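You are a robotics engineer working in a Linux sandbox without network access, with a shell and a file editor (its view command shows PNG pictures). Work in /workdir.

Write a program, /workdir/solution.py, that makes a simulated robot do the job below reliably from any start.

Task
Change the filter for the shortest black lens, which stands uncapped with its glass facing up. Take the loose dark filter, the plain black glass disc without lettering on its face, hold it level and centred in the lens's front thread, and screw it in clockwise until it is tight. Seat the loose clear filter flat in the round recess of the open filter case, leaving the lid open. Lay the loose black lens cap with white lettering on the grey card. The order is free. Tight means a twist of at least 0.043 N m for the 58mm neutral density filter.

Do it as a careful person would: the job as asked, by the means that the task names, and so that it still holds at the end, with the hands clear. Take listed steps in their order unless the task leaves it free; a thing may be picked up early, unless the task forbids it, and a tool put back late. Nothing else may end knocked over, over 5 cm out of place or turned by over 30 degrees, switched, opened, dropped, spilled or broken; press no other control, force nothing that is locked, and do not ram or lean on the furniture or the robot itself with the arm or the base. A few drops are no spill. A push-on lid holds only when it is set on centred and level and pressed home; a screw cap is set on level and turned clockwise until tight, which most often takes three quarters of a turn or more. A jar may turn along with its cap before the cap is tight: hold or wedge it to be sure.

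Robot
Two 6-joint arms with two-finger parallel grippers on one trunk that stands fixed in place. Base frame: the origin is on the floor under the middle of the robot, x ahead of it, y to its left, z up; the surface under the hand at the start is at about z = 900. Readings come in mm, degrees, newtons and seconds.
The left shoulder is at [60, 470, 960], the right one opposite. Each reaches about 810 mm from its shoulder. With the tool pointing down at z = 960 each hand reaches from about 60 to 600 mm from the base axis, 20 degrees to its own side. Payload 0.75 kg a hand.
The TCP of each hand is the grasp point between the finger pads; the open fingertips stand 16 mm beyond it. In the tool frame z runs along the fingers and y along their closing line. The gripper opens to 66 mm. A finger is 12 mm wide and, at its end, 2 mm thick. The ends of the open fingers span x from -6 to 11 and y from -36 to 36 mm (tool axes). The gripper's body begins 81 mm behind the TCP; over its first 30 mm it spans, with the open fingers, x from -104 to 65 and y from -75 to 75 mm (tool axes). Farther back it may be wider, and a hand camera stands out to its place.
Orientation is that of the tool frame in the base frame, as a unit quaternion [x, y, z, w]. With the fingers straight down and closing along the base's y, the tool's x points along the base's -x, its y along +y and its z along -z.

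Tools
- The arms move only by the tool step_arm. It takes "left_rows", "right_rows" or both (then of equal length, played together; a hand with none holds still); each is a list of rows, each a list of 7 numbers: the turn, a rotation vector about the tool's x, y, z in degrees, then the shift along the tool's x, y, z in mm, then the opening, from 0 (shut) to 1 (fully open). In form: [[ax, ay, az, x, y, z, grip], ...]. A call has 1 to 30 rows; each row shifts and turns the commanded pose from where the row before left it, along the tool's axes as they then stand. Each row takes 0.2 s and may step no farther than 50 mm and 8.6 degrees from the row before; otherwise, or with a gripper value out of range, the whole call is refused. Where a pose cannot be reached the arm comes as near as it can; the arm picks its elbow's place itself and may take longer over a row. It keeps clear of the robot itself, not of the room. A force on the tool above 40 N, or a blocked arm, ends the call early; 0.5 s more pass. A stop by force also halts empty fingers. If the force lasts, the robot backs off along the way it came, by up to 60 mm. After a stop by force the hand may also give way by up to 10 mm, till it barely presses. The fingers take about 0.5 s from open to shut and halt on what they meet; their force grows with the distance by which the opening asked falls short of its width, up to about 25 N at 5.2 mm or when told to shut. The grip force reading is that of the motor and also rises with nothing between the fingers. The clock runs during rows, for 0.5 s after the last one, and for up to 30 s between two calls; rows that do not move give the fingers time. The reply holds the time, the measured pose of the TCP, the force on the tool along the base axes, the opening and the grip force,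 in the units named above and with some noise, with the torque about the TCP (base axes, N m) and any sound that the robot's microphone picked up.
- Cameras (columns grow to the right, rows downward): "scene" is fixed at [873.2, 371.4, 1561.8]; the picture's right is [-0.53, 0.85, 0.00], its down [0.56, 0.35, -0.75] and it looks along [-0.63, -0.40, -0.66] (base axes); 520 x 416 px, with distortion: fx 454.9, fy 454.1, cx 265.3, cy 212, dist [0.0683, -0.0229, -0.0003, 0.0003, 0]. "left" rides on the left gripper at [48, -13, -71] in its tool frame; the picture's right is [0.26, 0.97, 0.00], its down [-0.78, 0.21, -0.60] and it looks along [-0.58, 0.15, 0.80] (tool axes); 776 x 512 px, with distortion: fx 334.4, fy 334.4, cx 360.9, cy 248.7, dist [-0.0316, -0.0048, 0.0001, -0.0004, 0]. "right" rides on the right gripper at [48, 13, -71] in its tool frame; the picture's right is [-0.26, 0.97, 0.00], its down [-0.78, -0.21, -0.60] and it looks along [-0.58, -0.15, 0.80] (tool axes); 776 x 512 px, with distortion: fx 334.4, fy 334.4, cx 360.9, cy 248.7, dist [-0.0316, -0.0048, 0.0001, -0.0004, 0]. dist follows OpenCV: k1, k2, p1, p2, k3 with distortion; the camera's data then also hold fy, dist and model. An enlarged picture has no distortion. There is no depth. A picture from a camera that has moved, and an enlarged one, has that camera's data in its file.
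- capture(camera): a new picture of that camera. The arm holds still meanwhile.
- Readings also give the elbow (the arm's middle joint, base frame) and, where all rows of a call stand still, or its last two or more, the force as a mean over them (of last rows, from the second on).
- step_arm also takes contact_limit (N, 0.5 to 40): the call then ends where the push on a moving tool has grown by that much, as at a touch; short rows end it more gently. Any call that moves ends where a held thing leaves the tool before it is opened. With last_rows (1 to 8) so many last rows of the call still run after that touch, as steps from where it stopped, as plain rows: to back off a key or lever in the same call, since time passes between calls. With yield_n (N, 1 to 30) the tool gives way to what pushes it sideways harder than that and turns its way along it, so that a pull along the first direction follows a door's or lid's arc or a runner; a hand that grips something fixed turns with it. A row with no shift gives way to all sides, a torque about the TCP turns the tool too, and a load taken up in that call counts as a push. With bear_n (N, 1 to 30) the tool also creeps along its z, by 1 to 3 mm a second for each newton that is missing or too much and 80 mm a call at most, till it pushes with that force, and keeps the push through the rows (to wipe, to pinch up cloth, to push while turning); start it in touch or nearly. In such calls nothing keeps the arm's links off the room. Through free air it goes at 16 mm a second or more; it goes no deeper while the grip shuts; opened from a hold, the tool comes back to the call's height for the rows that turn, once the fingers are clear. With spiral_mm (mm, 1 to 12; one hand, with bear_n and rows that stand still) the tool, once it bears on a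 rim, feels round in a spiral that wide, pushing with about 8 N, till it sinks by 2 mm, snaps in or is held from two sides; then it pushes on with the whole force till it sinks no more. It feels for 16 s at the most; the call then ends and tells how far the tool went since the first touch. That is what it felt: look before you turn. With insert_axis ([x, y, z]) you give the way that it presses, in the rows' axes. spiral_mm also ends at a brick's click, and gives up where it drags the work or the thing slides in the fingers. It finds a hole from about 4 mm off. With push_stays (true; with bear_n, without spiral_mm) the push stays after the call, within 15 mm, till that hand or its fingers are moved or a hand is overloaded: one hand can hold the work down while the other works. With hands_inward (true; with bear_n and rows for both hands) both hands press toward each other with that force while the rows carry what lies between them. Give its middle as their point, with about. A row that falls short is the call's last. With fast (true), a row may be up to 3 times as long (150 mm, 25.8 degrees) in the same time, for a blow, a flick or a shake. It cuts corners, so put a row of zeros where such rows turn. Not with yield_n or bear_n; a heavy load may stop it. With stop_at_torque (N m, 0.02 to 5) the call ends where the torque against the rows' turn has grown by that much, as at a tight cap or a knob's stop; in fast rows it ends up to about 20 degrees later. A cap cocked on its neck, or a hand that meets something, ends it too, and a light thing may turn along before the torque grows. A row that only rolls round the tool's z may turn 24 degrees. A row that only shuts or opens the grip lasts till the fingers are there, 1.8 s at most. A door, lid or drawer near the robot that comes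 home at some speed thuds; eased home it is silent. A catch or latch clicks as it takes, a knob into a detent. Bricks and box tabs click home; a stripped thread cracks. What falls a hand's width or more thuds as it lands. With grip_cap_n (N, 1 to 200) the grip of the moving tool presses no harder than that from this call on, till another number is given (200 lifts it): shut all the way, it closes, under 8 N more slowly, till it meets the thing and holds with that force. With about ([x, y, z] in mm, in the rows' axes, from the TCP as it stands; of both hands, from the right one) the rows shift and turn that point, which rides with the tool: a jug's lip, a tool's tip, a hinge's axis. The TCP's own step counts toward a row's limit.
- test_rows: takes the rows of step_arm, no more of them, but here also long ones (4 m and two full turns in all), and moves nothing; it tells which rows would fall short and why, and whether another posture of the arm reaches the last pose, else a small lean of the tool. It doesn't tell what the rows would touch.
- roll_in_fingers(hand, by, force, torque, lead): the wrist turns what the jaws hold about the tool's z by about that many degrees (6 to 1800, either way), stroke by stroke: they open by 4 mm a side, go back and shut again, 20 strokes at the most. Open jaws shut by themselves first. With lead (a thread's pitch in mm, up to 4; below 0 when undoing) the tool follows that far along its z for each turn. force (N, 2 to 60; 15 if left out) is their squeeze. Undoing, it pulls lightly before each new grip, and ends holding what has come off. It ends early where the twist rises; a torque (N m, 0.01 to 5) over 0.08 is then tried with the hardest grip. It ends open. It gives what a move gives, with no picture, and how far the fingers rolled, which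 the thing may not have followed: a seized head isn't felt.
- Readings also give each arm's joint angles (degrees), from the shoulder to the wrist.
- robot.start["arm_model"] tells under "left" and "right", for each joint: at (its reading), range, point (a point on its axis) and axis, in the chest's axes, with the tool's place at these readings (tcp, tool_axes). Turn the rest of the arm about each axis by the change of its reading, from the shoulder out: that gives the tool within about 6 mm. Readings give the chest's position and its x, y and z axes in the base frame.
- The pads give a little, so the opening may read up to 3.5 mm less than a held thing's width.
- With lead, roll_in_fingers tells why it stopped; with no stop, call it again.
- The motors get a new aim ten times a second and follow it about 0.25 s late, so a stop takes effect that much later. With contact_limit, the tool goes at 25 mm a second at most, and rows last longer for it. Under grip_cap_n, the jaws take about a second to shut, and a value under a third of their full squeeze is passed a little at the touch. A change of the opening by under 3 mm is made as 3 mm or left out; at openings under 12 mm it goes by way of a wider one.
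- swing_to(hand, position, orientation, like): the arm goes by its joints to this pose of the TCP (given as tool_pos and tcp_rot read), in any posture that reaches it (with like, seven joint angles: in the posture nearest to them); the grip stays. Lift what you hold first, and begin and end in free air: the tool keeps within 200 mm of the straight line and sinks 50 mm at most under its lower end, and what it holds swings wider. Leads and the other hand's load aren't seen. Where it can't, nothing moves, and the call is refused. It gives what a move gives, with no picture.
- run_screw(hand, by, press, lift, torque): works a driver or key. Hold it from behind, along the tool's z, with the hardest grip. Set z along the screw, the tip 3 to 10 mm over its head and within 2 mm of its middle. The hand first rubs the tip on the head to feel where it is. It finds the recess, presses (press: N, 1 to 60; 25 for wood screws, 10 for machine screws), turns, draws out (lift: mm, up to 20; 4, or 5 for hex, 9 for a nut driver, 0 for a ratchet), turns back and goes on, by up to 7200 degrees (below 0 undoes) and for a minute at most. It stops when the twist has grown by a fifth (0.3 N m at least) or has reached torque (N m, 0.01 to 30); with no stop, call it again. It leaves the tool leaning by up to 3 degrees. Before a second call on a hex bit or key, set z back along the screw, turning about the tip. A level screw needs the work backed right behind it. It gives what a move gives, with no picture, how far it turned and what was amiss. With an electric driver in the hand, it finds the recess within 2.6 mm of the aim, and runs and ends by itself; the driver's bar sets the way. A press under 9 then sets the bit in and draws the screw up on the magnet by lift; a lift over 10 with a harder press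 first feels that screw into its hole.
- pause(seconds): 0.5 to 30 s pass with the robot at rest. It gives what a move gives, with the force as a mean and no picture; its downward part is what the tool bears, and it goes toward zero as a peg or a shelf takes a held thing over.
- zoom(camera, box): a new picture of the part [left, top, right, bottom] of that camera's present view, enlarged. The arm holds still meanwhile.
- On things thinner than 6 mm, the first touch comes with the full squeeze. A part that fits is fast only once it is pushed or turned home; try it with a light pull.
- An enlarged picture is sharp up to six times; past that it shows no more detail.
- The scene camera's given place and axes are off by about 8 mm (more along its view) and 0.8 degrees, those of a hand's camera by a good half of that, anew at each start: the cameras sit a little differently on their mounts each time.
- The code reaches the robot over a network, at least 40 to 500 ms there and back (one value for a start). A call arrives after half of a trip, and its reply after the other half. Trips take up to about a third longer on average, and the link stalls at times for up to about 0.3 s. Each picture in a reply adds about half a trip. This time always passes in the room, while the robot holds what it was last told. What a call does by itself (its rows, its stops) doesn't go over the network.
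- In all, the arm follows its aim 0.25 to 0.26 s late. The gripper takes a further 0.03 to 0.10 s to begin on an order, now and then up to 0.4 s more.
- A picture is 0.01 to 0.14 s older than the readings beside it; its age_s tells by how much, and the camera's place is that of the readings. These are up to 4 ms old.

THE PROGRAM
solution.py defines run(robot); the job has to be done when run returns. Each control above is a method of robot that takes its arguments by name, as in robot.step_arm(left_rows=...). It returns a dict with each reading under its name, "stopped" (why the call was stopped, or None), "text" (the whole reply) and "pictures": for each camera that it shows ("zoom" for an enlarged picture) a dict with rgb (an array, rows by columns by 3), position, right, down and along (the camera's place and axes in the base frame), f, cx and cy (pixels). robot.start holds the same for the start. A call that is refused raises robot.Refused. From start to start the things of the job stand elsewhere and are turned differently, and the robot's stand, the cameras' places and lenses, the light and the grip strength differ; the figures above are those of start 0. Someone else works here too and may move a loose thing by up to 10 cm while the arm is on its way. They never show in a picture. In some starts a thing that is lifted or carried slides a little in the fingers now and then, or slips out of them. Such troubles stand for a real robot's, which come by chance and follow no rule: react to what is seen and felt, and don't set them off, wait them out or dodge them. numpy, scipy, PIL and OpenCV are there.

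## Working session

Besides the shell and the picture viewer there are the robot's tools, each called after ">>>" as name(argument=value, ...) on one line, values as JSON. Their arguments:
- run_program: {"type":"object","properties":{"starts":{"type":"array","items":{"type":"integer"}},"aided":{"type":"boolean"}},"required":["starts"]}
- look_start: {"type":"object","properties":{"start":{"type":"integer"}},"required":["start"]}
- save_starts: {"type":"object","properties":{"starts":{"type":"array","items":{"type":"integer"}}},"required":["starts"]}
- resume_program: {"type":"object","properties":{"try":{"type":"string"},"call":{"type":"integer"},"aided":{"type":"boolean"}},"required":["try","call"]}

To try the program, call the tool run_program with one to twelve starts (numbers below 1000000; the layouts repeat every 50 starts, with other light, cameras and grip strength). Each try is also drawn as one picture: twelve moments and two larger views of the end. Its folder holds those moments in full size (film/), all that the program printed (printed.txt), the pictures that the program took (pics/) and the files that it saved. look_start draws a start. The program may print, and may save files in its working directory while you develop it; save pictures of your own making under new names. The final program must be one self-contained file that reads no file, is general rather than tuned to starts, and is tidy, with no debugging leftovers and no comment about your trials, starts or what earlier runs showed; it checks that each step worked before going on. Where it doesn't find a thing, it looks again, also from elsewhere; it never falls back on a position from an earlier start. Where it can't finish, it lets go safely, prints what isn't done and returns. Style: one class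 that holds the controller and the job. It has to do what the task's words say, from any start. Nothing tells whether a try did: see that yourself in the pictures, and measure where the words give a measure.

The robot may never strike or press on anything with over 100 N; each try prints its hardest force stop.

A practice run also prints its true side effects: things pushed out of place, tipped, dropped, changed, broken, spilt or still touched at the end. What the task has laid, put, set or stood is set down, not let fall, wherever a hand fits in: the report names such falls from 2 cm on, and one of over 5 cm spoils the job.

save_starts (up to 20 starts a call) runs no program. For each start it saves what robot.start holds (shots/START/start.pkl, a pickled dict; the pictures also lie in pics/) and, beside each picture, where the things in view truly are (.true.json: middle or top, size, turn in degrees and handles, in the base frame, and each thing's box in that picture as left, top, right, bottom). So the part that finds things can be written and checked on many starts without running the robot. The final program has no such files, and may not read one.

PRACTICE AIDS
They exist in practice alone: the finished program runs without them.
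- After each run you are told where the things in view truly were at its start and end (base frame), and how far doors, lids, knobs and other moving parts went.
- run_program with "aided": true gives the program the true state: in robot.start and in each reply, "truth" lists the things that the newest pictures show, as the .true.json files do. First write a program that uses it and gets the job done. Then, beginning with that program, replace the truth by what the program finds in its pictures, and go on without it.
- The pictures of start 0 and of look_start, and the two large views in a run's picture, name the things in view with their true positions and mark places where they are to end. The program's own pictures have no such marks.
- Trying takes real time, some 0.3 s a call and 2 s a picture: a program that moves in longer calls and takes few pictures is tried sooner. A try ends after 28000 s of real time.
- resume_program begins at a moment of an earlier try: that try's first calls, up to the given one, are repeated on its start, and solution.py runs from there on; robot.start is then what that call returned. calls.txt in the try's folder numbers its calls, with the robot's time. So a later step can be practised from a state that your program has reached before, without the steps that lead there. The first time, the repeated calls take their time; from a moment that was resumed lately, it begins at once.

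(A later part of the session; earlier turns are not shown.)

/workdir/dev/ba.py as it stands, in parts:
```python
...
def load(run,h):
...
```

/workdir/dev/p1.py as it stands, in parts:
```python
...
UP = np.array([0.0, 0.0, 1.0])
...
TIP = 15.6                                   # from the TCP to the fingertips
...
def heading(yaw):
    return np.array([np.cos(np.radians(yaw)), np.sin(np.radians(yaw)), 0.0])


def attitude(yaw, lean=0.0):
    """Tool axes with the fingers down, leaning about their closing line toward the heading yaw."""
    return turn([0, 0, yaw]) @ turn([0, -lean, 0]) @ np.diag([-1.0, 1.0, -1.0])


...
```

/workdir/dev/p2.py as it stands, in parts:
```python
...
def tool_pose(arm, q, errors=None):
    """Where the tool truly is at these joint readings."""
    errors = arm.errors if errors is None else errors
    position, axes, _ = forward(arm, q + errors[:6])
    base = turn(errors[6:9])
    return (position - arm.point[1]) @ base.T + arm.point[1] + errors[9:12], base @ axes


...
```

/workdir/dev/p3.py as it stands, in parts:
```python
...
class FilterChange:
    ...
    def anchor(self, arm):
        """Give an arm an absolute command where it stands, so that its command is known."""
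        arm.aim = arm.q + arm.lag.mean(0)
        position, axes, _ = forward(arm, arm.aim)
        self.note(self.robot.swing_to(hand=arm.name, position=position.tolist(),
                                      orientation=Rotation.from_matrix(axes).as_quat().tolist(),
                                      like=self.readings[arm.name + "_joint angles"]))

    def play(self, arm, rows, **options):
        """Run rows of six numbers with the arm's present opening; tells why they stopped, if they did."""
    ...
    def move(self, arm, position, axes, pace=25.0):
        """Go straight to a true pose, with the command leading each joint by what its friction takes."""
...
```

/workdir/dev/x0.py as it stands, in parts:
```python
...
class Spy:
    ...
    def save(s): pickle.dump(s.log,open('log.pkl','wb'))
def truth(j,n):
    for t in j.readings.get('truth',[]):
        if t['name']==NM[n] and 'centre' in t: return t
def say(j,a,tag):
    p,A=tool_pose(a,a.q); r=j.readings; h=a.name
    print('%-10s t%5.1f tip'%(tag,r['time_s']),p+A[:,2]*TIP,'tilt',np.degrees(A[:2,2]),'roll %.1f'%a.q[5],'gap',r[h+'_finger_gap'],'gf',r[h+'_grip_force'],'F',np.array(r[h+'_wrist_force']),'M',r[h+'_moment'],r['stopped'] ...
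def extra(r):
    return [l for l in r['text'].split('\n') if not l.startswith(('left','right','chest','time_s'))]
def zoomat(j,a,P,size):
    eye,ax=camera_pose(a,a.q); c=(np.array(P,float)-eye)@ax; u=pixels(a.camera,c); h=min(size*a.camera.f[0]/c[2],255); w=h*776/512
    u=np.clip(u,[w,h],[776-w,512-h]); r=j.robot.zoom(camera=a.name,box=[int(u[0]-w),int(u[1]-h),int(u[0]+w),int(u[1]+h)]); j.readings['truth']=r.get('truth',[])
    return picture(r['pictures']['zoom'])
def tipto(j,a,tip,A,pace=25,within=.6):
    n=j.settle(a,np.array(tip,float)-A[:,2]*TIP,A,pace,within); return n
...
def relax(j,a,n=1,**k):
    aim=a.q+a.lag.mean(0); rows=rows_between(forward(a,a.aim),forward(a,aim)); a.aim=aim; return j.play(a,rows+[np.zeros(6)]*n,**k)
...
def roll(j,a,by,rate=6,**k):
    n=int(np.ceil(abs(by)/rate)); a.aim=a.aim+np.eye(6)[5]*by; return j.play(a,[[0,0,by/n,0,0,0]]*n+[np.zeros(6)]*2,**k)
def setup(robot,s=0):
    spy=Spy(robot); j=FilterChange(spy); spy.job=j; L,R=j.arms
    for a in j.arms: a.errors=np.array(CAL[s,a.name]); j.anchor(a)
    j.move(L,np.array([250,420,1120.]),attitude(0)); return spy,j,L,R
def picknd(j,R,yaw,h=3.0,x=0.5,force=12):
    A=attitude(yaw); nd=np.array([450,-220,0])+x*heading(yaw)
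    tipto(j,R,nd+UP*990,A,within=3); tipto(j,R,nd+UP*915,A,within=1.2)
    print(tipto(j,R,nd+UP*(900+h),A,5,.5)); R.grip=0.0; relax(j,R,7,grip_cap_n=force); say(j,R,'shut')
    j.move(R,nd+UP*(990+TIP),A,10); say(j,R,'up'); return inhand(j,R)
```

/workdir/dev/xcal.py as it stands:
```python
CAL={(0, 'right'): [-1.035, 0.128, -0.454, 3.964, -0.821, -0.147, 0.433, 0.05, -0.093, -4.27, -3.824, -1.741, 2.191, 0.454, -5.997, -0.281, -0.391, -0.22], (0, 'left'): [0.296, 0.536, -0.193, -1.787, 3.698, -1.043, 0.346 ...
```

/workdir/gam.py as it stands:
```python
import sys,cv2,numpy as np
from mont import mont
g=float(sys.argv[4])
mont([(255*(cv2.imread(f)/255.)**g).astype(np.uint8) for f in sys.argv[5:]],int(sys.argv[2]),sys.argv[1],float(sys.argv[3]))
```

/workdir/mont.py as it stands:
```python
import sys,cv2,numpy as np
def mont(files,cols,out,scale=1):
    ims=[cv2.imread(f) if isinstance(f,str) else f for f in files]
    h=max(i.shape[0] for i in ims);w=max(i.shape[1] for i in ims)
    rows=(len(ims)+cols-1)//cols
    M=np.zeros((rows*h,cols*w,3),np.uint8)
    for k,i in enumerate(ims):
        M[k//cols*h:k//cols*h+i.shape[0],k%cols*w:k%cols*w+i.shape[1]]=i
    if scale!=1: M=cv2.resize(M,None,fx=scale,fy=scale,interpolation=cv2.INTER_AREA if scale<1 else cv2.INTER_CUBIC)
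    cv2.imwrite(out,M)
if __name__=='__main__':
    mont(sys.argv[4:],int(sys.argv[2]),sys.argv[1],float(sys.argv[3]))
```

>>> run_program(starts=[0], aided=true)

```text
start 0: the program ran to its end; ended at 142 s after 86 calls; force stops 0; side effects: none; picture: runs/015_start0/film.png
truly, at the start (base frame, mm): standard prime lens middle [380.0, -120.0, 936.0], turned -90.0 degrees; 58mm UV filter middle [405.0, 121.0, 903.0], turned 66.0 degrees; 58mm UV filter case top [511.0, 247.0, 903.0], turned -131.0 degrees; standard prime front cap middle [284.0, -168.0, 904.0], turned -169.0 degrees; plastic grey card middle [530.0, -71.0, 901.0], turned 84.0 degrees; standard lens focus ring middle [380.0, -120.0, 949.0], turned to 0.0 degrees (shut 0.0, open 110.0); standard prime rear cap middle [380.0, -120.0, 907.0], turned -90.0 degrees; 58mm neutral density filter middle [450.0, -220.0, 903.0], turned -90.0 degrees; 58mm UV filter case lid middle [451.0, 298.0, 905.0], turned to 175.0 degrees (shut 0.0, open 175.0); 58mm UV filter case middle [511.0, 247.0, 904.0], turned -131.0 degrees
truly, at the end (base frame, mm): standard prime lens middle [381.0, -121.0, 936.0], turned 43.0 degrees; 58mm UV filter middle [405.0, 121.0, 903.0], turned 66.0 degrees; 58mm UV filter case top [511.0, 247.0, 903.0], turned -131.0 degrees; standard prime front cap middle [284.0, -168.0, 904.0], turned -169.0 degrees; plastic grey card middle [530.0, -71.0, 901.0], turned 84.0 degrees; 58mm neutral density filter middle [381.0, -121.0, 966.0], turned 147.0 degrees; standard lens focus ring middle [381.0, -121.0, 949.0], turned to 0.0 degrees (shut 0.0, open 110.0); standard prime focus switch middle [406.0, -92.0, 931.0], slid to 0.0 (shut 0.0, open 4.0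); standard prime rear cap middle [381.0, -121.0, 907.0], turned 43.0 degrees; 58mm neutral density filter case lid middle [650.0, -227.0, 922.0], turned to -0.0 degrees (shut 0.0, open 175.0); 58mm neutral density filter case middle [652.0, -227.0, 913.0], turned -71.0 degrees; 58mm UV filter case lid middle [451.0, 298.0, 905.0], turned to 175.0 degrees (shut 0.0, open 175.0); 77mm polarizing filter case lid middle [711.0, -205.0, 923.0], turned to -0.0 degrees (shut 0.0, open 175.0); 77mm polarizer ring middle [711.0, -205.0, 920.0], turned to -0.0 degrees (shut 0.0, open 360.0); 77mm polarizing filter middle [712.0, -205.0, 916.0], turned -56.0 degrees; 77mm polarizing filter case middle [713.0, -205.0, 914.0], turned -71.0 degrees
truly, parts that move: standard lens focus ring turns from 0 (shut) to 110 (open) degrees: 0 at the start, 0 to 0 on the way, 0 at the end; 58mm UV filter case lid turns from 0 (shut) to 175 (open) degrees: 175 at the start, 175 to 175 on the way, 175 at the end; 58mm neutral density filter case lid turns from 0 (shut) to 175 (open) degrees: -0 at the start, -0 to -0 on the way, -0 at the end; 77mm polarizing filter case lid turns from 0 (shut) to 175 (open) degrees: -0 at the start, -0 to -0 on the way, -0 at the end; 77mm polarizer ring turns from 0 (shut) to 360 (open) degrees: -0 at the start, -0 to -0 on the way, -0 at the end; 77mm UV filter case lid turns from 0 (shut) to 175 (open) degrees: -0 at the start, -0 to -0 on the way, -0 at the end; standard prime focus switch slides from 0 (shut) to 4 (open) mm: 0 at the start, 0 to 0 on the way, 0 at the end
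.0, 0, [962.0, 969.0]), ('lens', [381.0, -121.0, 936.0], -92.0, 0, [908.0, 963.0])]
open       t 80.9 tip [ 380.72 -120.87  962.19] tilt [ 0.12 -0.16] roll 163.6 gap 66.0 gf 0.0 F [-0.9 -1.5  3.9] M [0.05, -0.04, 0.04] 
    truth [('dark', [381.0, -121.0, 966.0], 115.0, 0, [962.0, 969.0]), ('lens', [381.0, -121.0, 936.0], -92.0, 0, [908.0, 963.0])]
    truth [('dark', [381.0, -121.0, 966.0], 115.0, 0, [962.0, 969.0]), ('lens', [381.0, -121.0, 936.0], -92.0, 0, [908.0, 963.0])]
11
shut       t119.9 tip [ 380.99 -120.97  965.71] tilt [ 0.03 -0.07] roll -164.8 gap 58.8 gf 12.2 F [-1.3 -3.  -0.7] M [0.18, -0.2, 0.06] 
turn0      t122.3 tip [ 381.09 -121.29  965.68] tilt [ 0.11 -0.16] roll -123.5 gap 58.8 gf 12.1 F [ 1.8  1.7 -0.3] M [0.03, 0.04, 0.01] 
turn1      t124.7 tip [ 380.67 -121.4   965.88] tilt [ 0.07 -0.16] roll -82.9 gap 58.8 gf 12.2 F [ 2.6  3.5 -0.8] M [-0.04, 0.11, 0.03] 
    truth [('dark', [381.0, -122.0, 966.0], 33.0, 0, [962.0, 969.0]), ('lens', [381.0, -122.0, 936.0], -111.0, 0, [908.0, 964.0])]
turn2      t127.3 tip [ 380.69 -121.49  965.97] tilt [ 0.1 -0.2] roll -42.0 gap 58.8 gf 12.2 F [-7.8 -8.8 -0.7] M [0.26, -0.24, 0.03] 
turn3      t129.7 tip [ 380.46 -122.21  966.16] tilt [-0.07 -0.3 ] roll -1.0 gap 58.8 gf 12.2 F [-8.4 -9.1 -2.2] M [0.24, -0.29, 0.03] 
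    truth [('dark', [381.0, -122.0, 966.0], -49.0, 0, [962.0, 970.0]), ('lens', [381.0, -123.0, 936.0], -162.0, 0, [908.0, 964.0])]
turn4      t132.3 tip [ 380.68 -121.81  966.15] tilt [ 0.03 -0.3 ] roll 40.1 gap 58.8 gf 12.0 F [-8.1 -9.8 -2. ] M [0.24, -0.28, 0.03] 
turn5      t134.7 tip [ 380.78 -121.27  965.79] tilt [ 0.04 -0.16] roll 81.3 gap 58.8 gf 12.0 F [-0.7 -0.3  0.1] M [0.22, -0.23, 0.07] 
    truth [('dark', [381.0, -122.0, 966.0], -132.0, 0, [962.0, 970.0]), ('lens', [381.0, -122.0, 936.0], 116.0, 0, [908.0, 964.0])]
turn6      t137.2 tip [ 380.77 -121.29  965.79] tilt [-0.01 -0.2 ] roll 122.3 gap 58.8 gf 12.3 F [-5.6 -8.2 -0.4] M [0.29, -0.26, 0.06] 
turn7      t139.7 tip [ 381.22 -120.76  965.61] tilt [ 0.12 -0.04] roll 163.2 gap 58.8 gf 12.4 F [1.2 0.2 0. ] M [0.07, -0.05, 0.01] 
    truth [('dark', [381.0, -121.0, 966.0], 147.0, 0, [962.0, 969.0]), ('lens', [381.0, -121.0, 936.0], 43.0, 0, [908.0, 964.0])]
open       t141.4 tip [ 381.21 -120.76  965.71] tilt [ 0.12 -0.04] roll 163.5 gap 66.0 gf 0.1 F [ 0.1 -0.2 -2.1] M [0.14, -0.17, 0.0] 
    truth [('dark', [381.0, -121.0, 966.0], 147.0, 0, [962.0, 969.0]), ('lens', [381.0, -121.0, 936.0], 43.0, 0, [908.0, 963.0])]
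```

```bash
cd /workdir; head -c 3300 runs/015_start0/printed.txt
```

```text
9
shut       t 29.4 tip [ 450.05 -219.49  903.59] tilt [-0.03 -0.02] roll -6.8 gap 59.3 gf 11.4 F [2.2 0.2 0. ] M [-0.09, 0.29, -0.02] 
up         t 33.0 tip [ 449.56 -217.8   990.58] tilt [-0.12  0.01] roll -6.8 gap 59.3 gf 12.3 F [-0.6 -0.5 -8.7] M [0.31, -0.27, 0.08] 
  inhand [-0.17 -0.05 19.31] tilt [-1.   -0.36] share 0.80 {'name': '58mm neutral density filter', 'centre': [449.0, -218.0, 991.0], 'size': [60.0, 60.0, 7.0], 'yaw': -90.0, 'tilt': 0, 'foot_top_z': [987.0, 994.0]}
1
12
near       t 57.0 tip [ 379.91 -119.75  970.25] tilt [0.14 0.11] roll -164.7 gap 59.3 gf 11.7 F [-3.8 -4.7 -4.5] M [0.32, -0.24, -0.02] 
    truth [('dark', [380.0, -120.0, 970.0], 83.0, 0, [967.0, 974.0]), ('lens', [380.0, -120.0, 936.0], -90.0, 0, [908.0, 963.0])]
press      t 59.3 tip [ 380.36 -120.5   965.62] tilt [0.31 0.16] roll -164.8 gap 59.3 gf 11.7 F [-2.9 -2.5  5.7] M [0.23, -0.1, -0.01] 
    truth [('dark', [380.0, -121.0, 966.0], 83.0, 0, [963.0, 970.0]), ('lens', [380.0, -121.0, 936.0], -90.0, 0, [908.0, 963.0])]
turn0      t 62.0 tip [ 380.43 -120.72  965.52] tilt [0.26 0.12] roll -124.0 gap 59.3 gf 11.9 F [0.6 0.8 8.8] M [-0.02, 0.11, -0.01] 
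turn1      t 64.3 tip [ 380.53 -120.83  965.41] tilt [0.26 0.11] roll -83.0 gap 59.3 gf 12.3 F [0.4 0.  8.3] M [0.0, 0.11, 0.07] 
    truth [('dark', [380.0, -121.0, 966.0], 1.0, 0, [963.0, 970.0]), ('lens', [380.0, -121.0, 936.0], -90.0, 0, [908.0, 963.0])]
turn2      t 66.9 tip [ 380.56 -120.92  965.31] tilt [0.3 0.1] roll -42.0 gap 59.3 gf 12.2 F [-1.2 -0.7  6.7] M [0.11, 0.02, 0.03] 
turn3      t 69.3 tip [ 380.76 -120.94  965.3 ] tilt [0.34 0.07] roll -1.0 gap 59.3 gf 12.4 F [-3.9 -3.   4.9] M [0.2, -0.11, 0.07] 
    truth [('dark', [381.0, -121.0, 966.0], -81.0, 0, [962.0, 970.0]), ('lens', [381.0, -121.0, 936.0], -91.0, 0, [908.0, 963.0])]
turn4      t 71.9 tip [ 380.47 -121.12  965.3 ] tilt [0.31 0.04] roll 40.2 gap 59.3 gf 11.9 F [ 3.6  5.2 11.5] M [-0.25, 0.35, 0.02] 
turn5      t 74.3 tip [ 380.47 -121.23  965.3 ] tilt [0.31 0.01] roll 81.0 gap 59.3 gf 11.8 F [-2.3 -2.3  6.4] M [0.15, -0.07, 0.07] 
    truth [('dark', [381.0, -122.0, 966.0], -163.0, 0, [962.0, 969.0]), ('lens', [381.0, -121.0, 936.0], -91.0, 0, [908.0, 963.0])]
turn6      t 76.9 tip [ 380.58 -121.11  965.1 ] tilt [0.31 0.03] roll 122.1 gap 59.3 gf 11.8 F [-5.2 -3.3  4.4] M [0.26, -0.19, 0.06] 
turn7      t 79.3 tip [ 380.69 -120.91  965.  ] tilt [0.32 0.08] roll 163.2 gap 59.3 gf 12.1 F [-1.1  0.1  7.6] M [0.1, 0.07, 0.06] 
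    truth [('dark', [381.0, -121.0, 966.0], 115.0, 0, [962.0, 969.0]), ('lens', [381.0, -121.0, 936.0], -92.0, 0, [908.0, 963.0])]
open       t 80.9 tip [ 380.72 -120.87  962.19] tilt [ 0.12 -0.16] roll 163.6 gap 66.0 gf 0.0 F [-0.9 -1.5  3.9] M [0.05, -0.04, 0.04] 
    truth [('dark', [381.0, -121.0, 966.0], 115.0, 0, [962.0, 969.0]), ('lens', [381.0, -121.0, 936.0], -92.0, 0, [908.0, 963.0])]
    truth [('dark', [381.0, -121.0, 966.0], 115.0, 0, [962.0, 969.0]), ('lens', [381.0, -121.0, 936.0], -92.0, 0, [908.0, 963.0])]
11
shut       t119.9 tip [ 380.99 -120.97  965.71] tilt [ 0.03 -0.07] roll -164.8 gap 58.8 gf 12.2 F [-1.3 -3.  -0.7] M [0.18, -0.2, 0.06] 
turn0      t122.3 tip [ 381.09 -121.29  965.68] tilt [ 0.11 -0.16] roll -123.5 gap 58.8 gf 12.1 F [ 1.8  1.7 -0.3] M [0.03, 0.04, 0.01] 
turn1      t
```

```bash
cd /workdir/dev; cat >> x0.py <<'E'
def meanM(j,a,n=6):
    M=[]
    for i in range(n): j.play(a,[np.zeros(6)]); M.append(np.r_[j.readings[a.name+'_wrist_force'],j.readings[a.name+'_moment']])
    return np.mean(M,0)
def rel(j,a):
    p,A=tool_pose(a,a.q); zoomat(j,a,p+A[:,2]*20,60); d,l=truth(j,'dark'),truth(j,'lens')
    return 'rel %d lens %d at %s foot %s tilt %s/%s'%((l['yaw']-d['yaw'])%360,l['yaw'],l['centre'][:2],d['foot_top_z'],d['tilt'],l['tilt'])
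E
cat > x8.py <<'E'
def run(robot):
    spy,j,L,R=setup(robot)
    try:
        picknd(j,R,40,force=15)
        yaw=47.6+165; A=attitude(yaw); ln=np.array([380,-120,0])+0.5*heading(yaw)
        tipto(j,R,ln+UP*985,A,15,2); tipto(j,R,ln+UP*970,A,5,.7)
        j.move(R,ln+UP*(963+TIP),A,2); say(j,R,'press'); print(rel(j,R))
        roll(j,R,330,11,stop_at_torque=0.06); say(j,R,'turn'); print(rel(j,R),extra(j.readings))
        p,B=tool_pose(R,R.q); relax(j,R); R.grip=1.0; j.play(R,[np.zeros(6)]*4); say(j,R,'open')
        roll(j,R,-330,20); say(j,R,'back'); R.grip=0.0; j.play(R,[np.zeros(6)]*7); say(j,R,'shut'); print(rel(j,R))
        p,B=tool_pose(R,R.q); j.move(R,p-UP*5,B,2); say(j,R,'press')
        for i in range(22):
            roll(j,R,12,3,stop_at_torque=0.06); st=j.readings['stopped']; e=extra(j.readings); m=meanM(j,R,5); print(i,'z %.2f'%(tool_pose(R,R.q)[0][2]-TIP),'Fz %.1f Mz %.3f'%(m[2],m[5]),rel(j,R),st,e if st else '')
    finally: spy.save()
E
cat p1.py p2.py p3.py x0.py xcal.py x8.py > ../solution.py
```

```text
(no output)
```

>>> run_program(starts=[0], aided=true)

```text
start 0: the program ran to its end; ended at 207 s after 186 calls; force stops 0; side effects: filter nd58 is still touched; picture: runs/016_start0/film.png
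truly, at the start (base frame, mm): standard prime lens middle [380.0, -120.0, 936.0], turned -90.0 degrees; 58mm UV filter middle [405.0, 121.0, 903.0], turned 66.0 degrees; 58mm UV filter case top [511.0, 247.0, 903.0], turned -131.0 degrees; standard prime front cap middle [284.0, -168.0, 904.0], turned -169.0 degrees; plastic grey card middle [530.0, -71.0, 901.0], turned 84.0 degrees; standard lens focus ring middle [380.0, -120.0, 949.0], turned to 0.0 degrees (shut 0.0, open 110.0); standard prime rear cap middle [380.0, -120.0, 907.0], turned -90.0 degrees; 58mm neutral density filter middle [450.0, -220.0, 903.0], turned -90.0 degrees; 58mm UV filter case lid middle [451.0, 298.0, 905.0], turned to 175.0 degrees (shut 0.0, open 175.0); 58mm UV filter case middle [511.0, 247.0, 904.0], turned -131.0 degrees
truly, at the end (base frame, mm): standard prime lens middle [385.0, -121.0, 937.0], turned 144.0 degrees; 58mm UV filter middle [405.0, 121.0, 903.0], turned 66.0 degrees; 58mm UV filter case top [511.0, 247.0, 903.0], turned -131.0 degrees; standard prime front cap middle [284.0, -168.0, 904.0], turned -169.0 degrees; plastic grey card middle [530.0, -71.0, 901.0], turned 84.0 degrees; 58mm neutral density filter middle [385.0, -122.0, 966.0], turned -148.0 degrees; standard lens focus ring middle [385.0, -121.0, 950.0], turned to 0.0 degrees (shut 0.0, open 110.0); standard prime focus switch middle [352.0, -102.0, 932.0], slid to 0.0 (shut 0.0, open 4.0); standard prime rear cap middle [386.0, -120.0, 908.0], turned 144.0 degrees; 58mm neutral density filter case lid middle [650.0, -227.0, 922.0], turned to -0.0 degrees (shut 0.0, open 175.0); 58mm neutral density filter case middle [652.0, -227.0, 913.0], turned -71.0 degrees; 58mm UV filter case lid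 middle [451.0, 298.0, 905.0], turned to 175.0 degrees (shut 0.0, open 175.0); 77mm polarizing filter case lid middle [711.0, -205.0, 923.0], turned to -0.0 degrees (shut 0.0, open 175.0); 77mm polarizer ring middle [711.0, -205.0, 920.0], turned to -0.0 degrees (shut 0.0, open 360.0); 77mm polarizing filter middle [712.0, -205.0, 916.0], turned -56.0 degrees; 77mm polarizing filter case middle [713.0, -205.0, 914.0], turned -71.0 degrees
truly, parts that move: standard lens focus ring turns from 0 (shut) to 110 (open) degrees: 0 at the start, 0 to 0 on the way, 0 at the end; 58mm UV filter case lid turns from 0 (shut) to 175 (open) degrees: 175 at the start, 175 to 175 on the way, 175 at the end; 58mm neutral density filter case lid turns from 0 (shut) to 175 (open) degrees: -0 at the start, -0 to -0 on the way, -0 at the end; 77mm polarizing filter case lid turns from 0 (shut) to 175 (open) degrees: -0 at the start, -0 to -0 on the way, -0 at the end; 77mm polarizer ring turns from 0 (shut) to 360 (open) degrees: -0 at the start, -0 to -0 on the way, -0 at the end; 77mm UV filter case lid turns from 0 (shut) to 175 (open) degrees: -0 at the start, -0 to -0 on the way, -0 at the end; standard prime focus switch slides from 0 (shut) to 4 (open) mm: -0 at the start, -0 to -0 on the way, 0 at the end
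86] tilt [0.98 0.61] roll -164.8 gap 58.8 gf 14.6 F [ 7.3  7.9 17.6] M [-0.28, 0.36, -0.03] 
0 z 963.74 Fz 14.6 Mz -0.016 rel 168 lens -91 at [382.0, -120.0] foot [962.0, 969.0] tilt 0/0 None 
1 z 963.62 Fz 13.3 Mz -0.008 rel 180 lens -91 at [382.0, -120.0] foot [962.0, 969.0] tilt 0/0 None 
2 z 963.51 Fz 12.2 Mz 0.004 rel 192 lens -91 at [382.0, -120.0] foot [962.0, 969.0] tilt 0/0 None 
3 z 963.30 Fz 12.9 Mz -0.018 rel 203 lens -92 at [382.0, -119.0] foot [962.0, 969.0] tilt 0/0 None 
4 z 963.31 Fz 8.1 Mz 0.054 rel 212 lens -95 at [382.0, -120.0] foot [962.0, 969.0] tilt 0/0 None 
5 z 963.41 Fz 7.7 Mz -0.094 rel 218 lens -98 at [383.0, -120.0] foot [962.0, 970.0] tilt 1/1 stopped in row 4 (right hand): the torque grew by the amount asked; the commanded pose is now the measured one ['stopped in row 4 (right hand): the torque grew by the amount asked; the commanded pose is now the measured one']
6 z 963.63 Fz -0.5 Mz 0.030 rel 218 lens -110 at [383.0, -121.0] foot [962.0, 970.0] tilt 0/0 None 
7 z 963.75 Fz 1.4 Mz 0.030 rel 219 lens -121 at [384.0, -121.0] foot [962.0, 970.0] tilt 1/1 None 
8 z 963.85 Fz 0.3 Mz 0.066 rel 221 lens -131 at [384.0, -121.0] foot [962.0, 970.0] tilt 1/1 None 
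9 z 963.84 Fz 1.1 Mz 0.044 rel 221 lens -143 at [384.0, -121.0] foot [962.0, 970.0] tilt 1/1 None 
10 z 963.84 Fz -0.3 Mz 0.048 rel 221 lens -155 at [384.0, -121.0] foot [962.0, 970.0] tilt 1/1 None 
11 z 963.66 Fz 3.7 Mz 0.008 rel 221 lens -167 at [384.0, -120.0] foot [962.0, 970.0] tilt 0/0 None 
12 z 963.55 Fz 3.6 Mz 0.000 rel 221 lens -179 at [384.0, -121.0] foot [962.0, 969.0] tilt 0/0 None 
13 z 963.56 Fz 2.9 Mz 0.004 rel 221 lens 169 at [384.0, -120.0] foot [962.0, 969.0] tilt 0/0 None 
14 z 963.79 Fz 2.2 Mz 0.044 rel 223 lens 159 at [385.0, -121.0] foot [962.0, 970.0] tilt 1/0 None 
15 z 963.74 Fz -0.1 Mz 0.084 rel 225 lens 149 at [385.0, -121.0] foot [962.0, 970.0] tilt 1/1 None 
16 z 963.94 Fz -0.1 Mz 0.042 rel 235 lens 147 at [386.0, -121.0] foot [962.0, 970.0] tilt 1/1 None 
17 z 964.05 Fz 0.2 Mz 0.086 rel 246 lens 146 at [385.0, -121.0] foot [962.0, 970.0] tilt 1/1 None 
18 z 964.06 Fz 1.0 Mz 0.042 rel 257 lens 145 at [385.0, -121.0] foot [962.0, 970.0] tilt 1/1 None 
19 z 964.26 Fz 2.1 Mz 0.012 rel 269 lens 145 at [385.0, -121.0] foot [962.0, 971.0] tilt 2/2 None 
20 z 964.36 Fz 0.6 Mz 0.030 rel 280 lens 144 at [385.0, -121.0] foot [962.0, 971.0] tilt 2/2 None 
21 z 964.37 Fz 1.6 Mz 0.030 rel 292 lens 144 at [385.0, -121.0] foot [962.0, 971.0] tilt 2/2 None
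```

```bash
cd /workdir; head -c 3000 runs/016_start0/printed.txt
```

```text
2
shut       t 24.7 tip [ 450.39 -219.2   903.1 ] tilt [0.08 0.05] roll -6.7 gap 59.2 gf 15.2 F [6.9 4.7 1.1] M [-0.15, 0.35, -0.03] 
up         t 28.6 tip [ 449.98 -219.52  989.51] tilt [-0.09 -0.16] roll -6.7 gap 59.2 gf 15.1 F [ 1.1 -0.2 -9.1] M [0.27, -0.3, 0.02] 
  inhand [-0.45 -0.08 18.78] tilt [-0.79 -0.34] share 0.78 {'name': '58mm neutral density filter', 'centre': [450.0, -220.0, 990.0], 'size': [60.0, 60.0, 7.0], 'yaw': -90.0, 'tilt': 0, 'foot_top_z': [987.0, 994.0]}
press      t 45.0 tip [ 381.19 -119.36  965.67] tilt [0.34 0.33] roll -164.6 gap 59.2 gf 14.6 F [ 8.6 10.2 17.7] M [-0.25, 0.36, -0.01] 
rel 188 lens -90 at [381.0, -120.0] foot [963.0, 970.0] tilt 0/0
turn       t 53.1 tip [ 381.47 -119.59  964.32] tilt [0.61 0.23] roll 165.0 gap 59.2 gf 14.8 F [-0.8 -0.6  6.1] M [0.13, 0.02, 0.02] 
rel 156 lens -91 at [381.0, -120.0] foot [962.0, 969.0] tilt 0/0 []
open       t 56.1 tip [ 381.35 -119.63  964.3 ] tilt [0.62 0.19] roll 165.0 gap 66.0 gf 0.1 F [1.9 3.  0.7] M [-0.04, 0.04, 0.01] 
back       t 60.5 tip [ 381.7  -119.41  964.59] tilt [0.77 0.29] roll -164.8 gap 66.0 gf 0.0 F [-0.6  0.5 -1.3] M [0.04, -0.19, 0.01] 
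shut       t 62.9 tip [ 381.6  -119.37  964.62] tilt [0.7  0.36] roll -164.7 gap 58.8 gf 14.9 F [2.8 3.3 0.6] M [-0.13, 0.02, -0.02] 
rel 156 lens -91 at [382.0, -120.0] foot [962.0, 969.0] tilt 0/0
press      t 65.0 tip [ 382.68 -119.21  963.86] tilt [0.98 0.61] roll -164.8 gap 58.8 gf 14.6 F [ 7.3  7.9 17.6] M [-0.28, 0.36, -0.03] 
0 z 963.74 Fz 14.6 Mz -0.016 rel 168 lens -91 at [382.0, -120.0] foot [962.0, 969.0] tilt 0/0 None 
1 z 963.62 Fz 13.3 Mz -0.008 rel 180 lens -91 at [382.0, -120.0] foot [962.0, 969.0] tilt 0/0 None 
2 z 963.51 Fz 12.2 Mz 0.004 rel 192 lens -91 at [382.0, -120.0] foot [962.0, 969.0] tilt 0/0 None 
3 z 963.30 Fz 12.9 Mz -0.018 rel 203 lens -92 at [382.0, -119.0] foot [962.0, 969.0] tilt 0/0 None 
4 z 963.31 Fz 8.1 Mz 0.054 rel 212 lens -95 at [382.0, -120.0] foot [962.0, 969.0] tilt 0/0 None 
5 z 963.41 Fz 7.7 Mz -0.094 rel 218 lens -98 at [383.0, -120.0] foot [962.0, 970.0] tilt 1/1 stopped in row 4 (right hand): the torque grew by the amount asked; the commanded pose is now the measured one ['stopped in row 4 (right hand): the torque grew by the amount asked; the commanded pose is now the measured one']
6 z 963.63 Fz -0.5 Mz 0.030 rel 218 lens -110 at [383.0, -121.0] foot [962.0, 970.0] tilt 0/0 None 
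7 z 963.75 Fz 1.4 Mz 0.030 rel 219 lens -121 at [384.0, -121.0] foot [962.0, 970.0] tilt 1/1 None 
8 z 963.85 Fz 0.3 Mz 0.066 rel 221 lens -131 at [384.0, -121.0] foot [962.0, 970.0] tilt 1/1 None 
9 z 963.84 Fz 1.1 Mz 0.044 rel 221 lens -143 at [384.0, -121.0] foot [962.0, 970.0] tilt 1/1 None 
10 z 963.84 Fz -0.3 Mz 0.048 rel 221 lens -155 at [384.0, -121.0] foot [962.0, 970.0] tilt 1/1 None 
11 z 963.66 Fz 3.7 Mz 0.008 rel 221 lens -167 at [384.0, -120.0] foot [962.0, 970.0] tilt 0/0 None 
12 z 963.55 Fz 3.6 Mz 0.000 rel 221 lens -179 at [384.0, -121.0] foot [962.0, 969.0] tilt 0/0 No
```

```bash
cd /workdir; python3 - <<'E'
import pickle,collections
for run in('014','015','016'):
    log=pickle.load(open(f'runs/{run}_start0/log.pkl','rb')); keys=collections.Counter()
    for i,(n,k,r,x) in enumerate(log):
        keys.update(r.keys())
        e=[l for l in r['text'].split('\n') if not l.startswith(('left','right','chest','time_s'))]
        if e and n=='step_arm': print(run,i,r['time_s'],e)
    print(dict(keys))
E
ls runs/016_start0/pics/*.png | wc -l; P=($(ls runs/016_start0/pics/*zoom.png)); python3 gam.py v/a.png 3 0.66 0.6 ${P[1]} ${P[3]} ${P[8]} ${P[14]} ${P[20]} ${P[25]}
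```

```text
{'stopped': 72, 'text': 72, 'time_s': 60, 'left_tool_pos': 60, 'left_tcp_rot': 60, 'left_wrist_force': 60, 'left_moment': 60, 'left_finger_gap': 60, 'left_grip_force': 60, 'left_joint angles': 60, 'left_elbow': 60, 'right_tool_pos': 60, 'right_tcp_rot': 60, 'right_wrist_force': 60, 'right_moment': 60, 'right_finger_gap': 60, 'right_grip_force': 60, 'right_joint angles': 60, 'right_elbow': 60, 'chest position': 60, 'chest axes': 60, 'truth': 72, 'pictures': 72, 'arm_model': 1, "left joints allow a turn about the tool's z of": 1, "right joints allow a turn about the tool's z of": 56, '1.93 times; it has an f, cx and cy of its own': 1, '1.75 times; it has an f, cx and cy of its own': 1, 'left_mean force': 11, 'right_mean force': 11, '1.88 times; it has an f, cx and cy of its own': 9, '5.21 times; it has an f, cx and cy of its own': 1, 'right hand out of reach, approached as far as the arm can': 1}
{'stopped': 87, 'text': 87, 'time_s': 73, 'left_tool_pos': 73, 'left_tcp_rot': 73, 'left_wrist_force': 73, 'left_moment': 73, 'left_finger_gap': 73, 'left_grip_force': 73, 'left_joint angles': 73, 'left_elbow': 73, 'right_tool_pos': 73, 'right_tcp_rot': 73, 'right_wrist_force': 73, 'right_moment': 73, 'right_finger_gap': 73, 'right_grip_force': 73, 'right_joint angles': 73, 'right_elbow': 73, 'chest position': 73, 'chest axes': 73, 'truth': 87, 'pictures': 87, 'arm_model': 1, "left joints allow a turn about the tool's z of": 1, "right joints allow a turn about the tool's z of": 69, 'left_mean force': 20, 'right_mean force': 20, '1.88 times; it has an f, cx and cy of its own': 1, '1.34 times; it has an f, cx and cy of its own': 13}
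016 68 98.7 ['stopped in row 4 (right hand): the torque grew by the amount asked; the commanded pose is now the measured one']
{'stopped': 187, 'text': 187, 'time_s': 161, 'left_tool_pos': 161, 'left_tcp_rot': 161, 'left_wrist_force': 161, 'left_moment': 161, 'left_finger_gap': 161, 'left_grip_force': 161, 'left_joint angles': 161, 'left_elbow': 161, 'right_tool_pos': 161, 'right_tcp_rot': 161, 'right_wrist_force': 161, 'right_moment': 161, 'right_finger_gap': 161, 'right_grip_force': 161, 'right_joint angles': 161, 'right_elbow': 161, 'chest position': 161, 'chest axes': 161, 'truth': 187, 'pictures': 187, 'arm_model': 1, "left joints allow a turn about the tool's z of": 1, "right joints allow a turn about the tool's z of": 157, 'left_mean force': 136, 'right_mean force': 136, '1.88 times; it has an f, cx and cy of its own': 1, '1.34 times; it has an f, cx and cy of its own': 25, 'stopped in row 4 (right hand)': 1}
29
```

View /workdir/v/a.png

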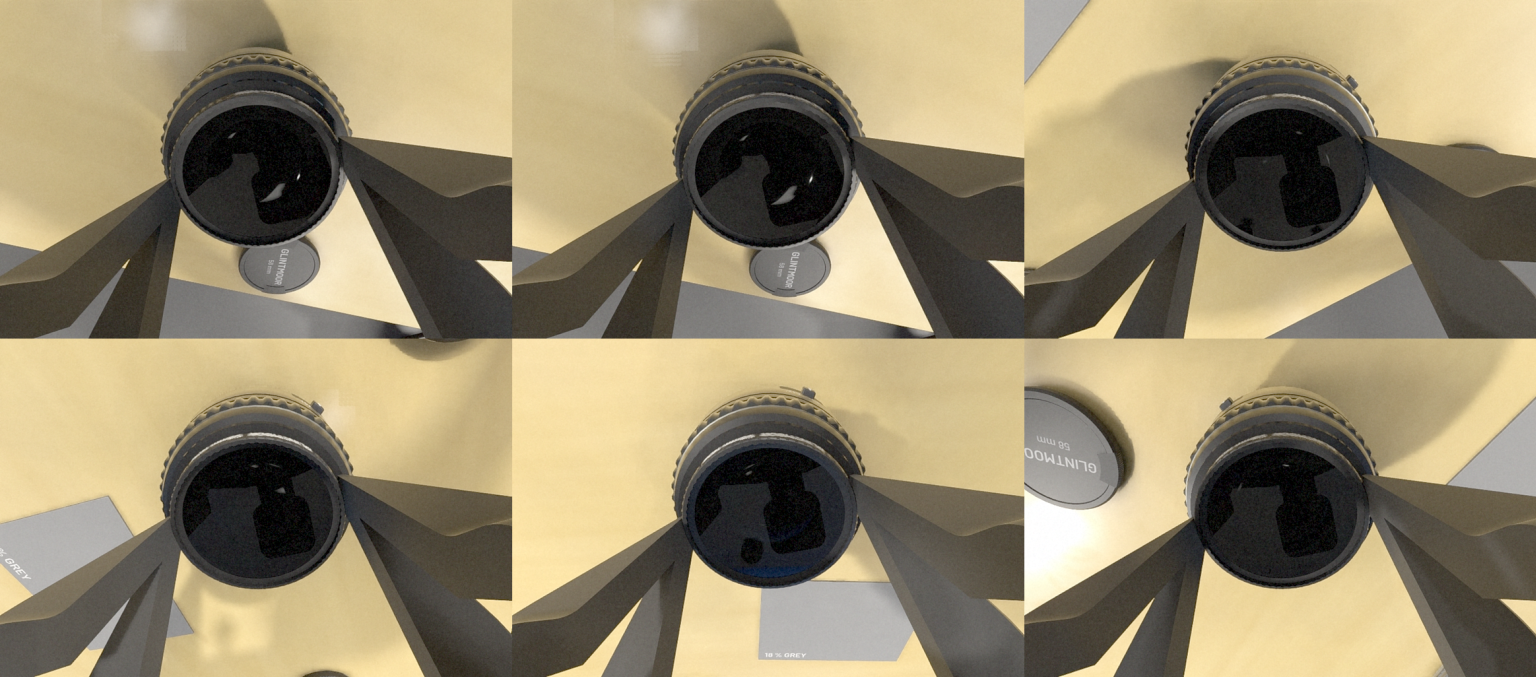

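```bash
cd /workdir/dev; cat > x9.py <<'E'
def run(robot):
    spy,j,L,R=setup(robot)
    def st(tag):
        p,A=tool_pose(R,R.q); r=j.readings; print(tag,'t%.0f'%r['time_s'],p+A[:,2]*TIP,np.degrees(A[:2,2]).round(1),'q5 %.0f'%R.q[5],'F',r['right_wrist_force'],'Mz',r['right_moment'][2],rel(j,R),extra(r))
    try:
        picknd(j,R,40,h=3.3,force=18)
        yaw=47.6+165; A=attitude(yaw); ln=np.array([380,-120,0])+0.5*heading(yaw)
        tipto(j,R,ln+UP*985,A,15,2); tipto(j,R,ln+UP*969,A,5,.7); st('near'); stops=0
        for k in range(4):
            for i in range(6):
                s=j.play(R,[[0,0,5.5,0,0,0]]*10,bear_n=5,stop_at_torque=0.08); st('%d.%d'%(k,i)); stops+=bool(s)
                if stops>2: break
            if stops>2: break
            R.aim=R.q+R.lag.mean(0); j.anchor(R); R.grip=1.0; j.play(R,[np.zeros(6)]*4); st('open')
            roll(j,R,-165-R.q[5],20); R.grip=0.0; j.play(R,[np.zeros(6)]*7); st('shut')
    finally: spy.save()
E
cat p1.py p2.py p3.py x0.py xcal.py x9.py > ../solution.py
```

```text
(no output)
```

>>> run_program(starts=[0], aided=true)

```text
start 0: the program ran to its end; ended at 163 s after 90 calls; force stops 0; side effects: filter nd58 is still touched; picture: runs/017_start0/film.png
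truly, at the start (base frame, mm): standard prime lens middle [380.0, -120.0, 936.0], turned -90.0 degrees; 58mm UV filter middle [405.0, 121.0, 903.0], turned 66.0 degrees; 58mm UV filter case top [511.0, 247.0, 903.0], turned -131.0 degrees; standard prime front cap middle [284.0, -168.0, 904.0], turned -169.0 degrees; plastic grey card middle [530.0, -71.0, 901.0], turned 84.0 degrees; standard lens focus ring middle [380.0, -120.0, 949.0], turned to 0.0 degrees (shut 0.0, open 110.0); standard prime rear cap middle [380.0, -120.0, 907.0], turned -90.0 degrees; 58mm neutral density filter middle [450.0, -220.0, 903.0], turned -90.0 degrees; 58mm UV filter case lid middle [451.0, 298.0, 905.0], turned to 175.0 degrees (shut 0.0, open 175.0); 58mm UV filter case middle [511.0, 247.0, 904.0], turned -131.0 degrees
truly, at the end (base frame, mm): standard prime lens middle [402.0, -127.0, 936.0], turned 14.0 degrees; 58mm UV filter middle [405.0, 121.0, 903.0], turned 66.0 degrees; 58mm UV filter case top [511.0, 247.0, 903.0], turned -131.0 degrees; standard prime front cap middle [284.0, -168.0, 904.0], turned -169.0 degrees; plastic grey card middle [530.0, -71.0, 901.0], turned 84.0 degrees; 58mm neutral density filter middle [402.0, -127.0, 966.0], turned -140.0 degrees; standard lens focus ring middle [402.0, -127.0, 949.0], turned to 0.0 degrees (shut 0.0, open 110.0); standard prime focus switch middle [438.0, -114.0, 931.0], slid to 0.0 (shut 0.0, open 4.0); standard prime rear cap middle [402.0, -127.0, 907.0], turned 14.0 degrees; 58mm neutral density filter case lid middle [650.0, -227.0, 922.0], turned to -0.0 degrees (shut 0.0, open 175.0); 58mm neutral density filter case middle [652.0, -227.0, 913.0], turned -71.0 degrees; 58mm UV filter case lid middle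 [451.0, 298.0, 905.0], turned to 175.0 degrees (shut 0.0, open 175.0); 77mm polarizing filter case lid middle [711.0, -205.0, 923.0], turned to -0.0 degrees (shut 0.0, open 175.0); 77mm polarizer ring middle [711.0, -205.0, 920.0], turned to -0.0 degrees (shut 0.0, open 360.0); 77mm polarizing filter middle [712.0, -205.0, 916.0], turned -56.0 degrees; 77mm polarizing filter case middle [713.0, -205.0, 914.0], turned -71.0 degrees
truly, parts that move: standard lens focus ring turns from 0 (shut) to 110 (open) degrees: 0 at the start, 0 to 0 on the way, 0 at the end; 58mm UV filter case lid turns from 0 (shut) to 175 (open) degrees: 175 at the start, 175 to 175 on the way, 175 at the end; 58mm neutral density filter case lid turns from 0 (shut) to 175 (open) degrees: -0 at the start, -0 to -0 on the way, -0 at the end; 77mm polarizing filter case lid turns from 0 (shut) to 175 (open) degrees: -0 at the start, -0 to -0 on the way, -0 at the end; 77mm polarizer ring turns from 0 (shut) to 360 (open) degrees: -0 at the start, -0 to -0 on the way, -0 at the end; 77mm UV filter case lid turns from 0 (shut) to 175 (open) degrees: -0 at the start, -0 to -0 on the way, -0 at the end; standard prime focus switch slides from 0 (shut) to 4 (open) mm: 0 at the start, 0 to 0 on the way, 0 at the end
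ut t101 [ 392.93 -125.31  964.79] [4.  3.4] q5 -165 F [-0.2, -0.4, 0.4] Mz 0.01 rel 98 lens -102 at [394.0, -125.0] foot [962.0, 970.0] tilt 0/0 []
2.0 t105 [ 399.44 -128.17  966.  ] [5.6 3.7] q5 -111 F [4.2, 1.0, 5.9] Mz 0.14 rel 118 lens -136 at [401.0, -128.0] foot [961.0, 974.0] tilt 4/4 []
2.1 t108 [ 397.24 -128.58  966.17] [5.3 3.8] q5 -56 F [-1.7, -3.5, 4.2] Mz 0.06 rel 117 lens 168 at [399.0, -129.0] foot [961.0, 974.0] tilt 4/4 []
2.2 t112 [ 397.05 -126.06  964.71] [5.5 4.5] q5 -1 F [-6.6, -7.5, 3.9] Mz 0.11 rel 117 lens 113 at [396.0, -127.0] foot [962.0, 970.0] tilt 0/0 []
2.3 t116 [ 401.15 -129.54  966.22] [6.2 4. ] q5 54 F [-3.6, -9.1, 7.9] Mz 0.17 rel 121 lens 63 at [402.0, -128.0] foot [961.0, 975.0] tilt 5/5 []
2.4 t119 [ 400.09 -128.89  966.59] [6.  4.2] q5 109 F [1.9, -2.4, 11.1] Mz 0.09 rel 121 lens 7 at [404.0, -129.0] foot [961.0, 977.0] tilt 7/7 []
2.5 t123 [ 397.39 -126.31  964.45] [5.5 4.6] q5 164 F [4.6, 1.3, 14.3] Mz 0.08 rel 122 lens -47 at [398.0, -127.0] foot [962.0, 972.0] tilt 2/2 []
open t125 [ 397.93 -126.68  964.77] [5.6 4.7] q5 164 F [2.1, 1.7, -1.0] Mz 0.03 rel 122 lens -48 at [397.0, -127.0] foot [962.0, 969.0] tilt 0/0 []
shut t132 [ 396.63 -126.77  964.78] [5.3 4.6] q5 -165 F [0.0, -0.1, 0.8] Mz 0.07 rel 122 lens -47 at [398.0, -127.0] foot [962.0, 970.0] tilt 0/0 []
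3.0 t136 [ 403.68 -129.21  967.04] [6.9 5.2] q5 -111 F [4.6, 0.1, 9.3] Mz 0.15 rel 133 lens -90 at [407.0, -128.0] foot [961.0, 976.0] tilt 6/6 []
3.1 t139 [ 403.49 -129.48  967.37] [6.9 5.2] q5 -56 F [10.6, 5.4, 17.9] Mz 0.09 rel 133 lens -146 at [407.0, -131.0] foot [961.0, 975.0] tilt 6/6 []
3.2 t142 [ 402.23 -126.36  965.11] [7.  5.7] q5 -1 F [3.3, 1.9, 9.0] Mz 0.1 rel 134 lens 160 at [402.0, -127.0] foot [962.0, 970.0] tilt 1/1 []
3.3 t146 [ 405.89 -130.19  967.07] [7.5 5.4] q5 54 F [2.5, -1.3, 10.0] Mz 0.07 rel 154 lens 125 at [407.0, -128.0] foot [961.0, 976.0] tilt 7/7 []
3.4 t150 [ 403.68 -129.72  967.22] [7.1 5.5] q5 109 F [1.1, -3.5, 8.1] Mz 0.1 rel 154 lens 70 at [407.0, -129.0] foot [961.0, 977.0] tilt 7/7 []
3.5 t153 [ 401.96 -126.76  964.7 ] [6.8 6. ] q5 164 F [4.1, 2.5, 14.2] Mz 0.08 rel 153 lens 14 at [403.0, -127.0] foot [962.0, 971.0] tilt 2/2 []
open t156 [ 402.59 -127.25  965.1 ] [6.9 6.1] q5 165 F [1.7, 1.5, -1.8] Mz 0.02 rel 154 lens 14 at [402.0, -127.0] foot [962.0, 969.0] tilt 0/0 []
shut t162 [ 401.64 -127.02  965.22] [6.8 6.1] q5 -165 F [3.4, 3.4, 1.4] Mz -0.02 rel 154 lens 14 at [402.0, -127.0] foot [962.0, 969.0] tilt 0/0 []
```

```bash
cd /workdir; head -c -2800 runs/017_start0/printed.txt
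```

```text
1
shut       t 19.8 tip [ 450.16 -219.49  903.72] tilt [ 0.15 -0.27] roll -6.5 gap 59.2 gf 16.3 F [-4.  -2.6 -0.1] M [0.26, -0.29, 0.03] 
up         t 23.4 tip [ 449.39 -219.88  989.67] tilt [-0.56 -0.08] roll -7.0 gap 59.2 gf 16.3 F [-0.5  1.4 -8. ] M [0.13, -0.42, -0.05] 
  inhand [-0.24 -0.04 19.15] tilt [-0.86 -0.59] share 0.79 {'name': '58mm neutral density filter', 'centre': [450.0, -221.0, 990.0], 'size': [60.0, 60.0, 7.0], 'yaw': -90.0, 'tilt': 1, 'foot_top_z': [986.0, 994.0]}
near t38 [ 379.58 -120.19  969.61] [ 0.1 -0. ] q5 -165 F [7.6, 9.2, 5.2] Mz -0.04 rel 187 lens -90 at [381.0, -120.0] foot [966.0, 973.0] tilt 0/0 []
0.0 t40 [ 380.42 -120.33  965.32] [0.7 0.8] q5 -110 F [6.6, 10.3, 13.6] Mz 0.03 rel 241 lens -91 at [381.0, -121.0] foot [963.0, 970.0] tilt 0/0 []
0.1 t43 [ 380.77 -120.27  965.24] [0.8 0.9] q5 -55 F [-7.9, -7.3, -2.0] Mz 0.05 rel 297 lens -91 at [381.0, -121.0] foot [963.0, 970.0] tilt 0/0 []
0.2 t46 [ 381.25 -120.59  964.67] [1.1 1.3] q5 0 F [1.6, 2.0, 11.1] Mz 0.01 rel 352 lens -91 at [381.0, -121.0] foot [962.0, 970.0] tilt 0/0 []
0.3 t49 [ 381.68 -120.82  964.15] [1.2 1.2] q5 55 F [0.3, 0.6, 7.6] Mz 0.08 rel 46 lens -92 at [381.0, -121.0] foot [962.0, 970.0] tilt 0/0 []
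0.4 t54 [ 383.26 -122.28  963.56] [1.3 1.3] q5 109 F [1.0, -0.4, 9.6] Mz 0.16 rel 55 lens -137 at [383.0, -122.0] foot [962.0, 970.0] tilt 0/0 []
0.5 t58 [ 383.24 -120.72  963.49] [1.6 1.6] q5 165 F [8.2, 8.1, 16.2] Mz 0.08 rel 69 lens -178 at [383.0, -121.0] foot [962.0, 969.0] tilt 0/0 []
open t61 [ 382.94 -120.74  963.48] [1.6 1.6] q5 165 F [6.9, 7.9, 2.1] Mz 0.0 rel 69 lens -178 at [383.0, -121.0] foot [963.0, 970.0] tilt 0/0 []
shut t68 [ 382.5  -120.94  963.67] [1.5 1.5] q5 -165 F [1.1, 2.6, -1.1] Mz 0.01 rel 69 lens -178 at [384.0, -121.0] foot [963.0, 970.0] tilt 0/0 []
1.0 t71 [ 387.22 -122.13  964.1 ] [2.8 2.3] q5 -127 F [-3.1, -2.4, 0.2] Mz -0.09 rel 86 lens 161 at [388.0, -122.0] foot [962.0, 971.0] tilt 2/2 ['stopped in row 9 (right hand): the torque grew by the amount asked; the commanded pose is now the measured one']
1.1 t77 [ 393.84 -125.65  965.11] [4.  2.6] q5 -74 F [11.7, 7.7, 14.3] Mz 0.11 rel 89 lens 110 at [396.0, -126.0] foot [962.0, 973.0] tilt 4/4 []
1.2 t80 [ 391.82 -123.95  964.4 ] [3.9 2.8] q5 -19 F [5.4, 3.5, 11.6] Mz 0.1 rel 89 lens 55 at [392.0, -126.0] foot [962.0, 971.0] tilt 2/2 []
1.3 t85 [ 395.81 -124.87  964.66] [4.8 3.1] q5 36 F [6.6, 2.9, 13.9] Mz 0.08 rel 98 lens 9 at [395.0, -124.0] foot [962.0, 972.0] tilt 2/2 []
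1.4 t89 [ 394.05 -126.36  965.68] [4.3 3. ] q5 92 F [-5.3, -10.6, 3.5] Mz 0.18 rel 98 lens -46 at [395.0, -125.0] foot [962.0, 974.0] tilt 5/5
```

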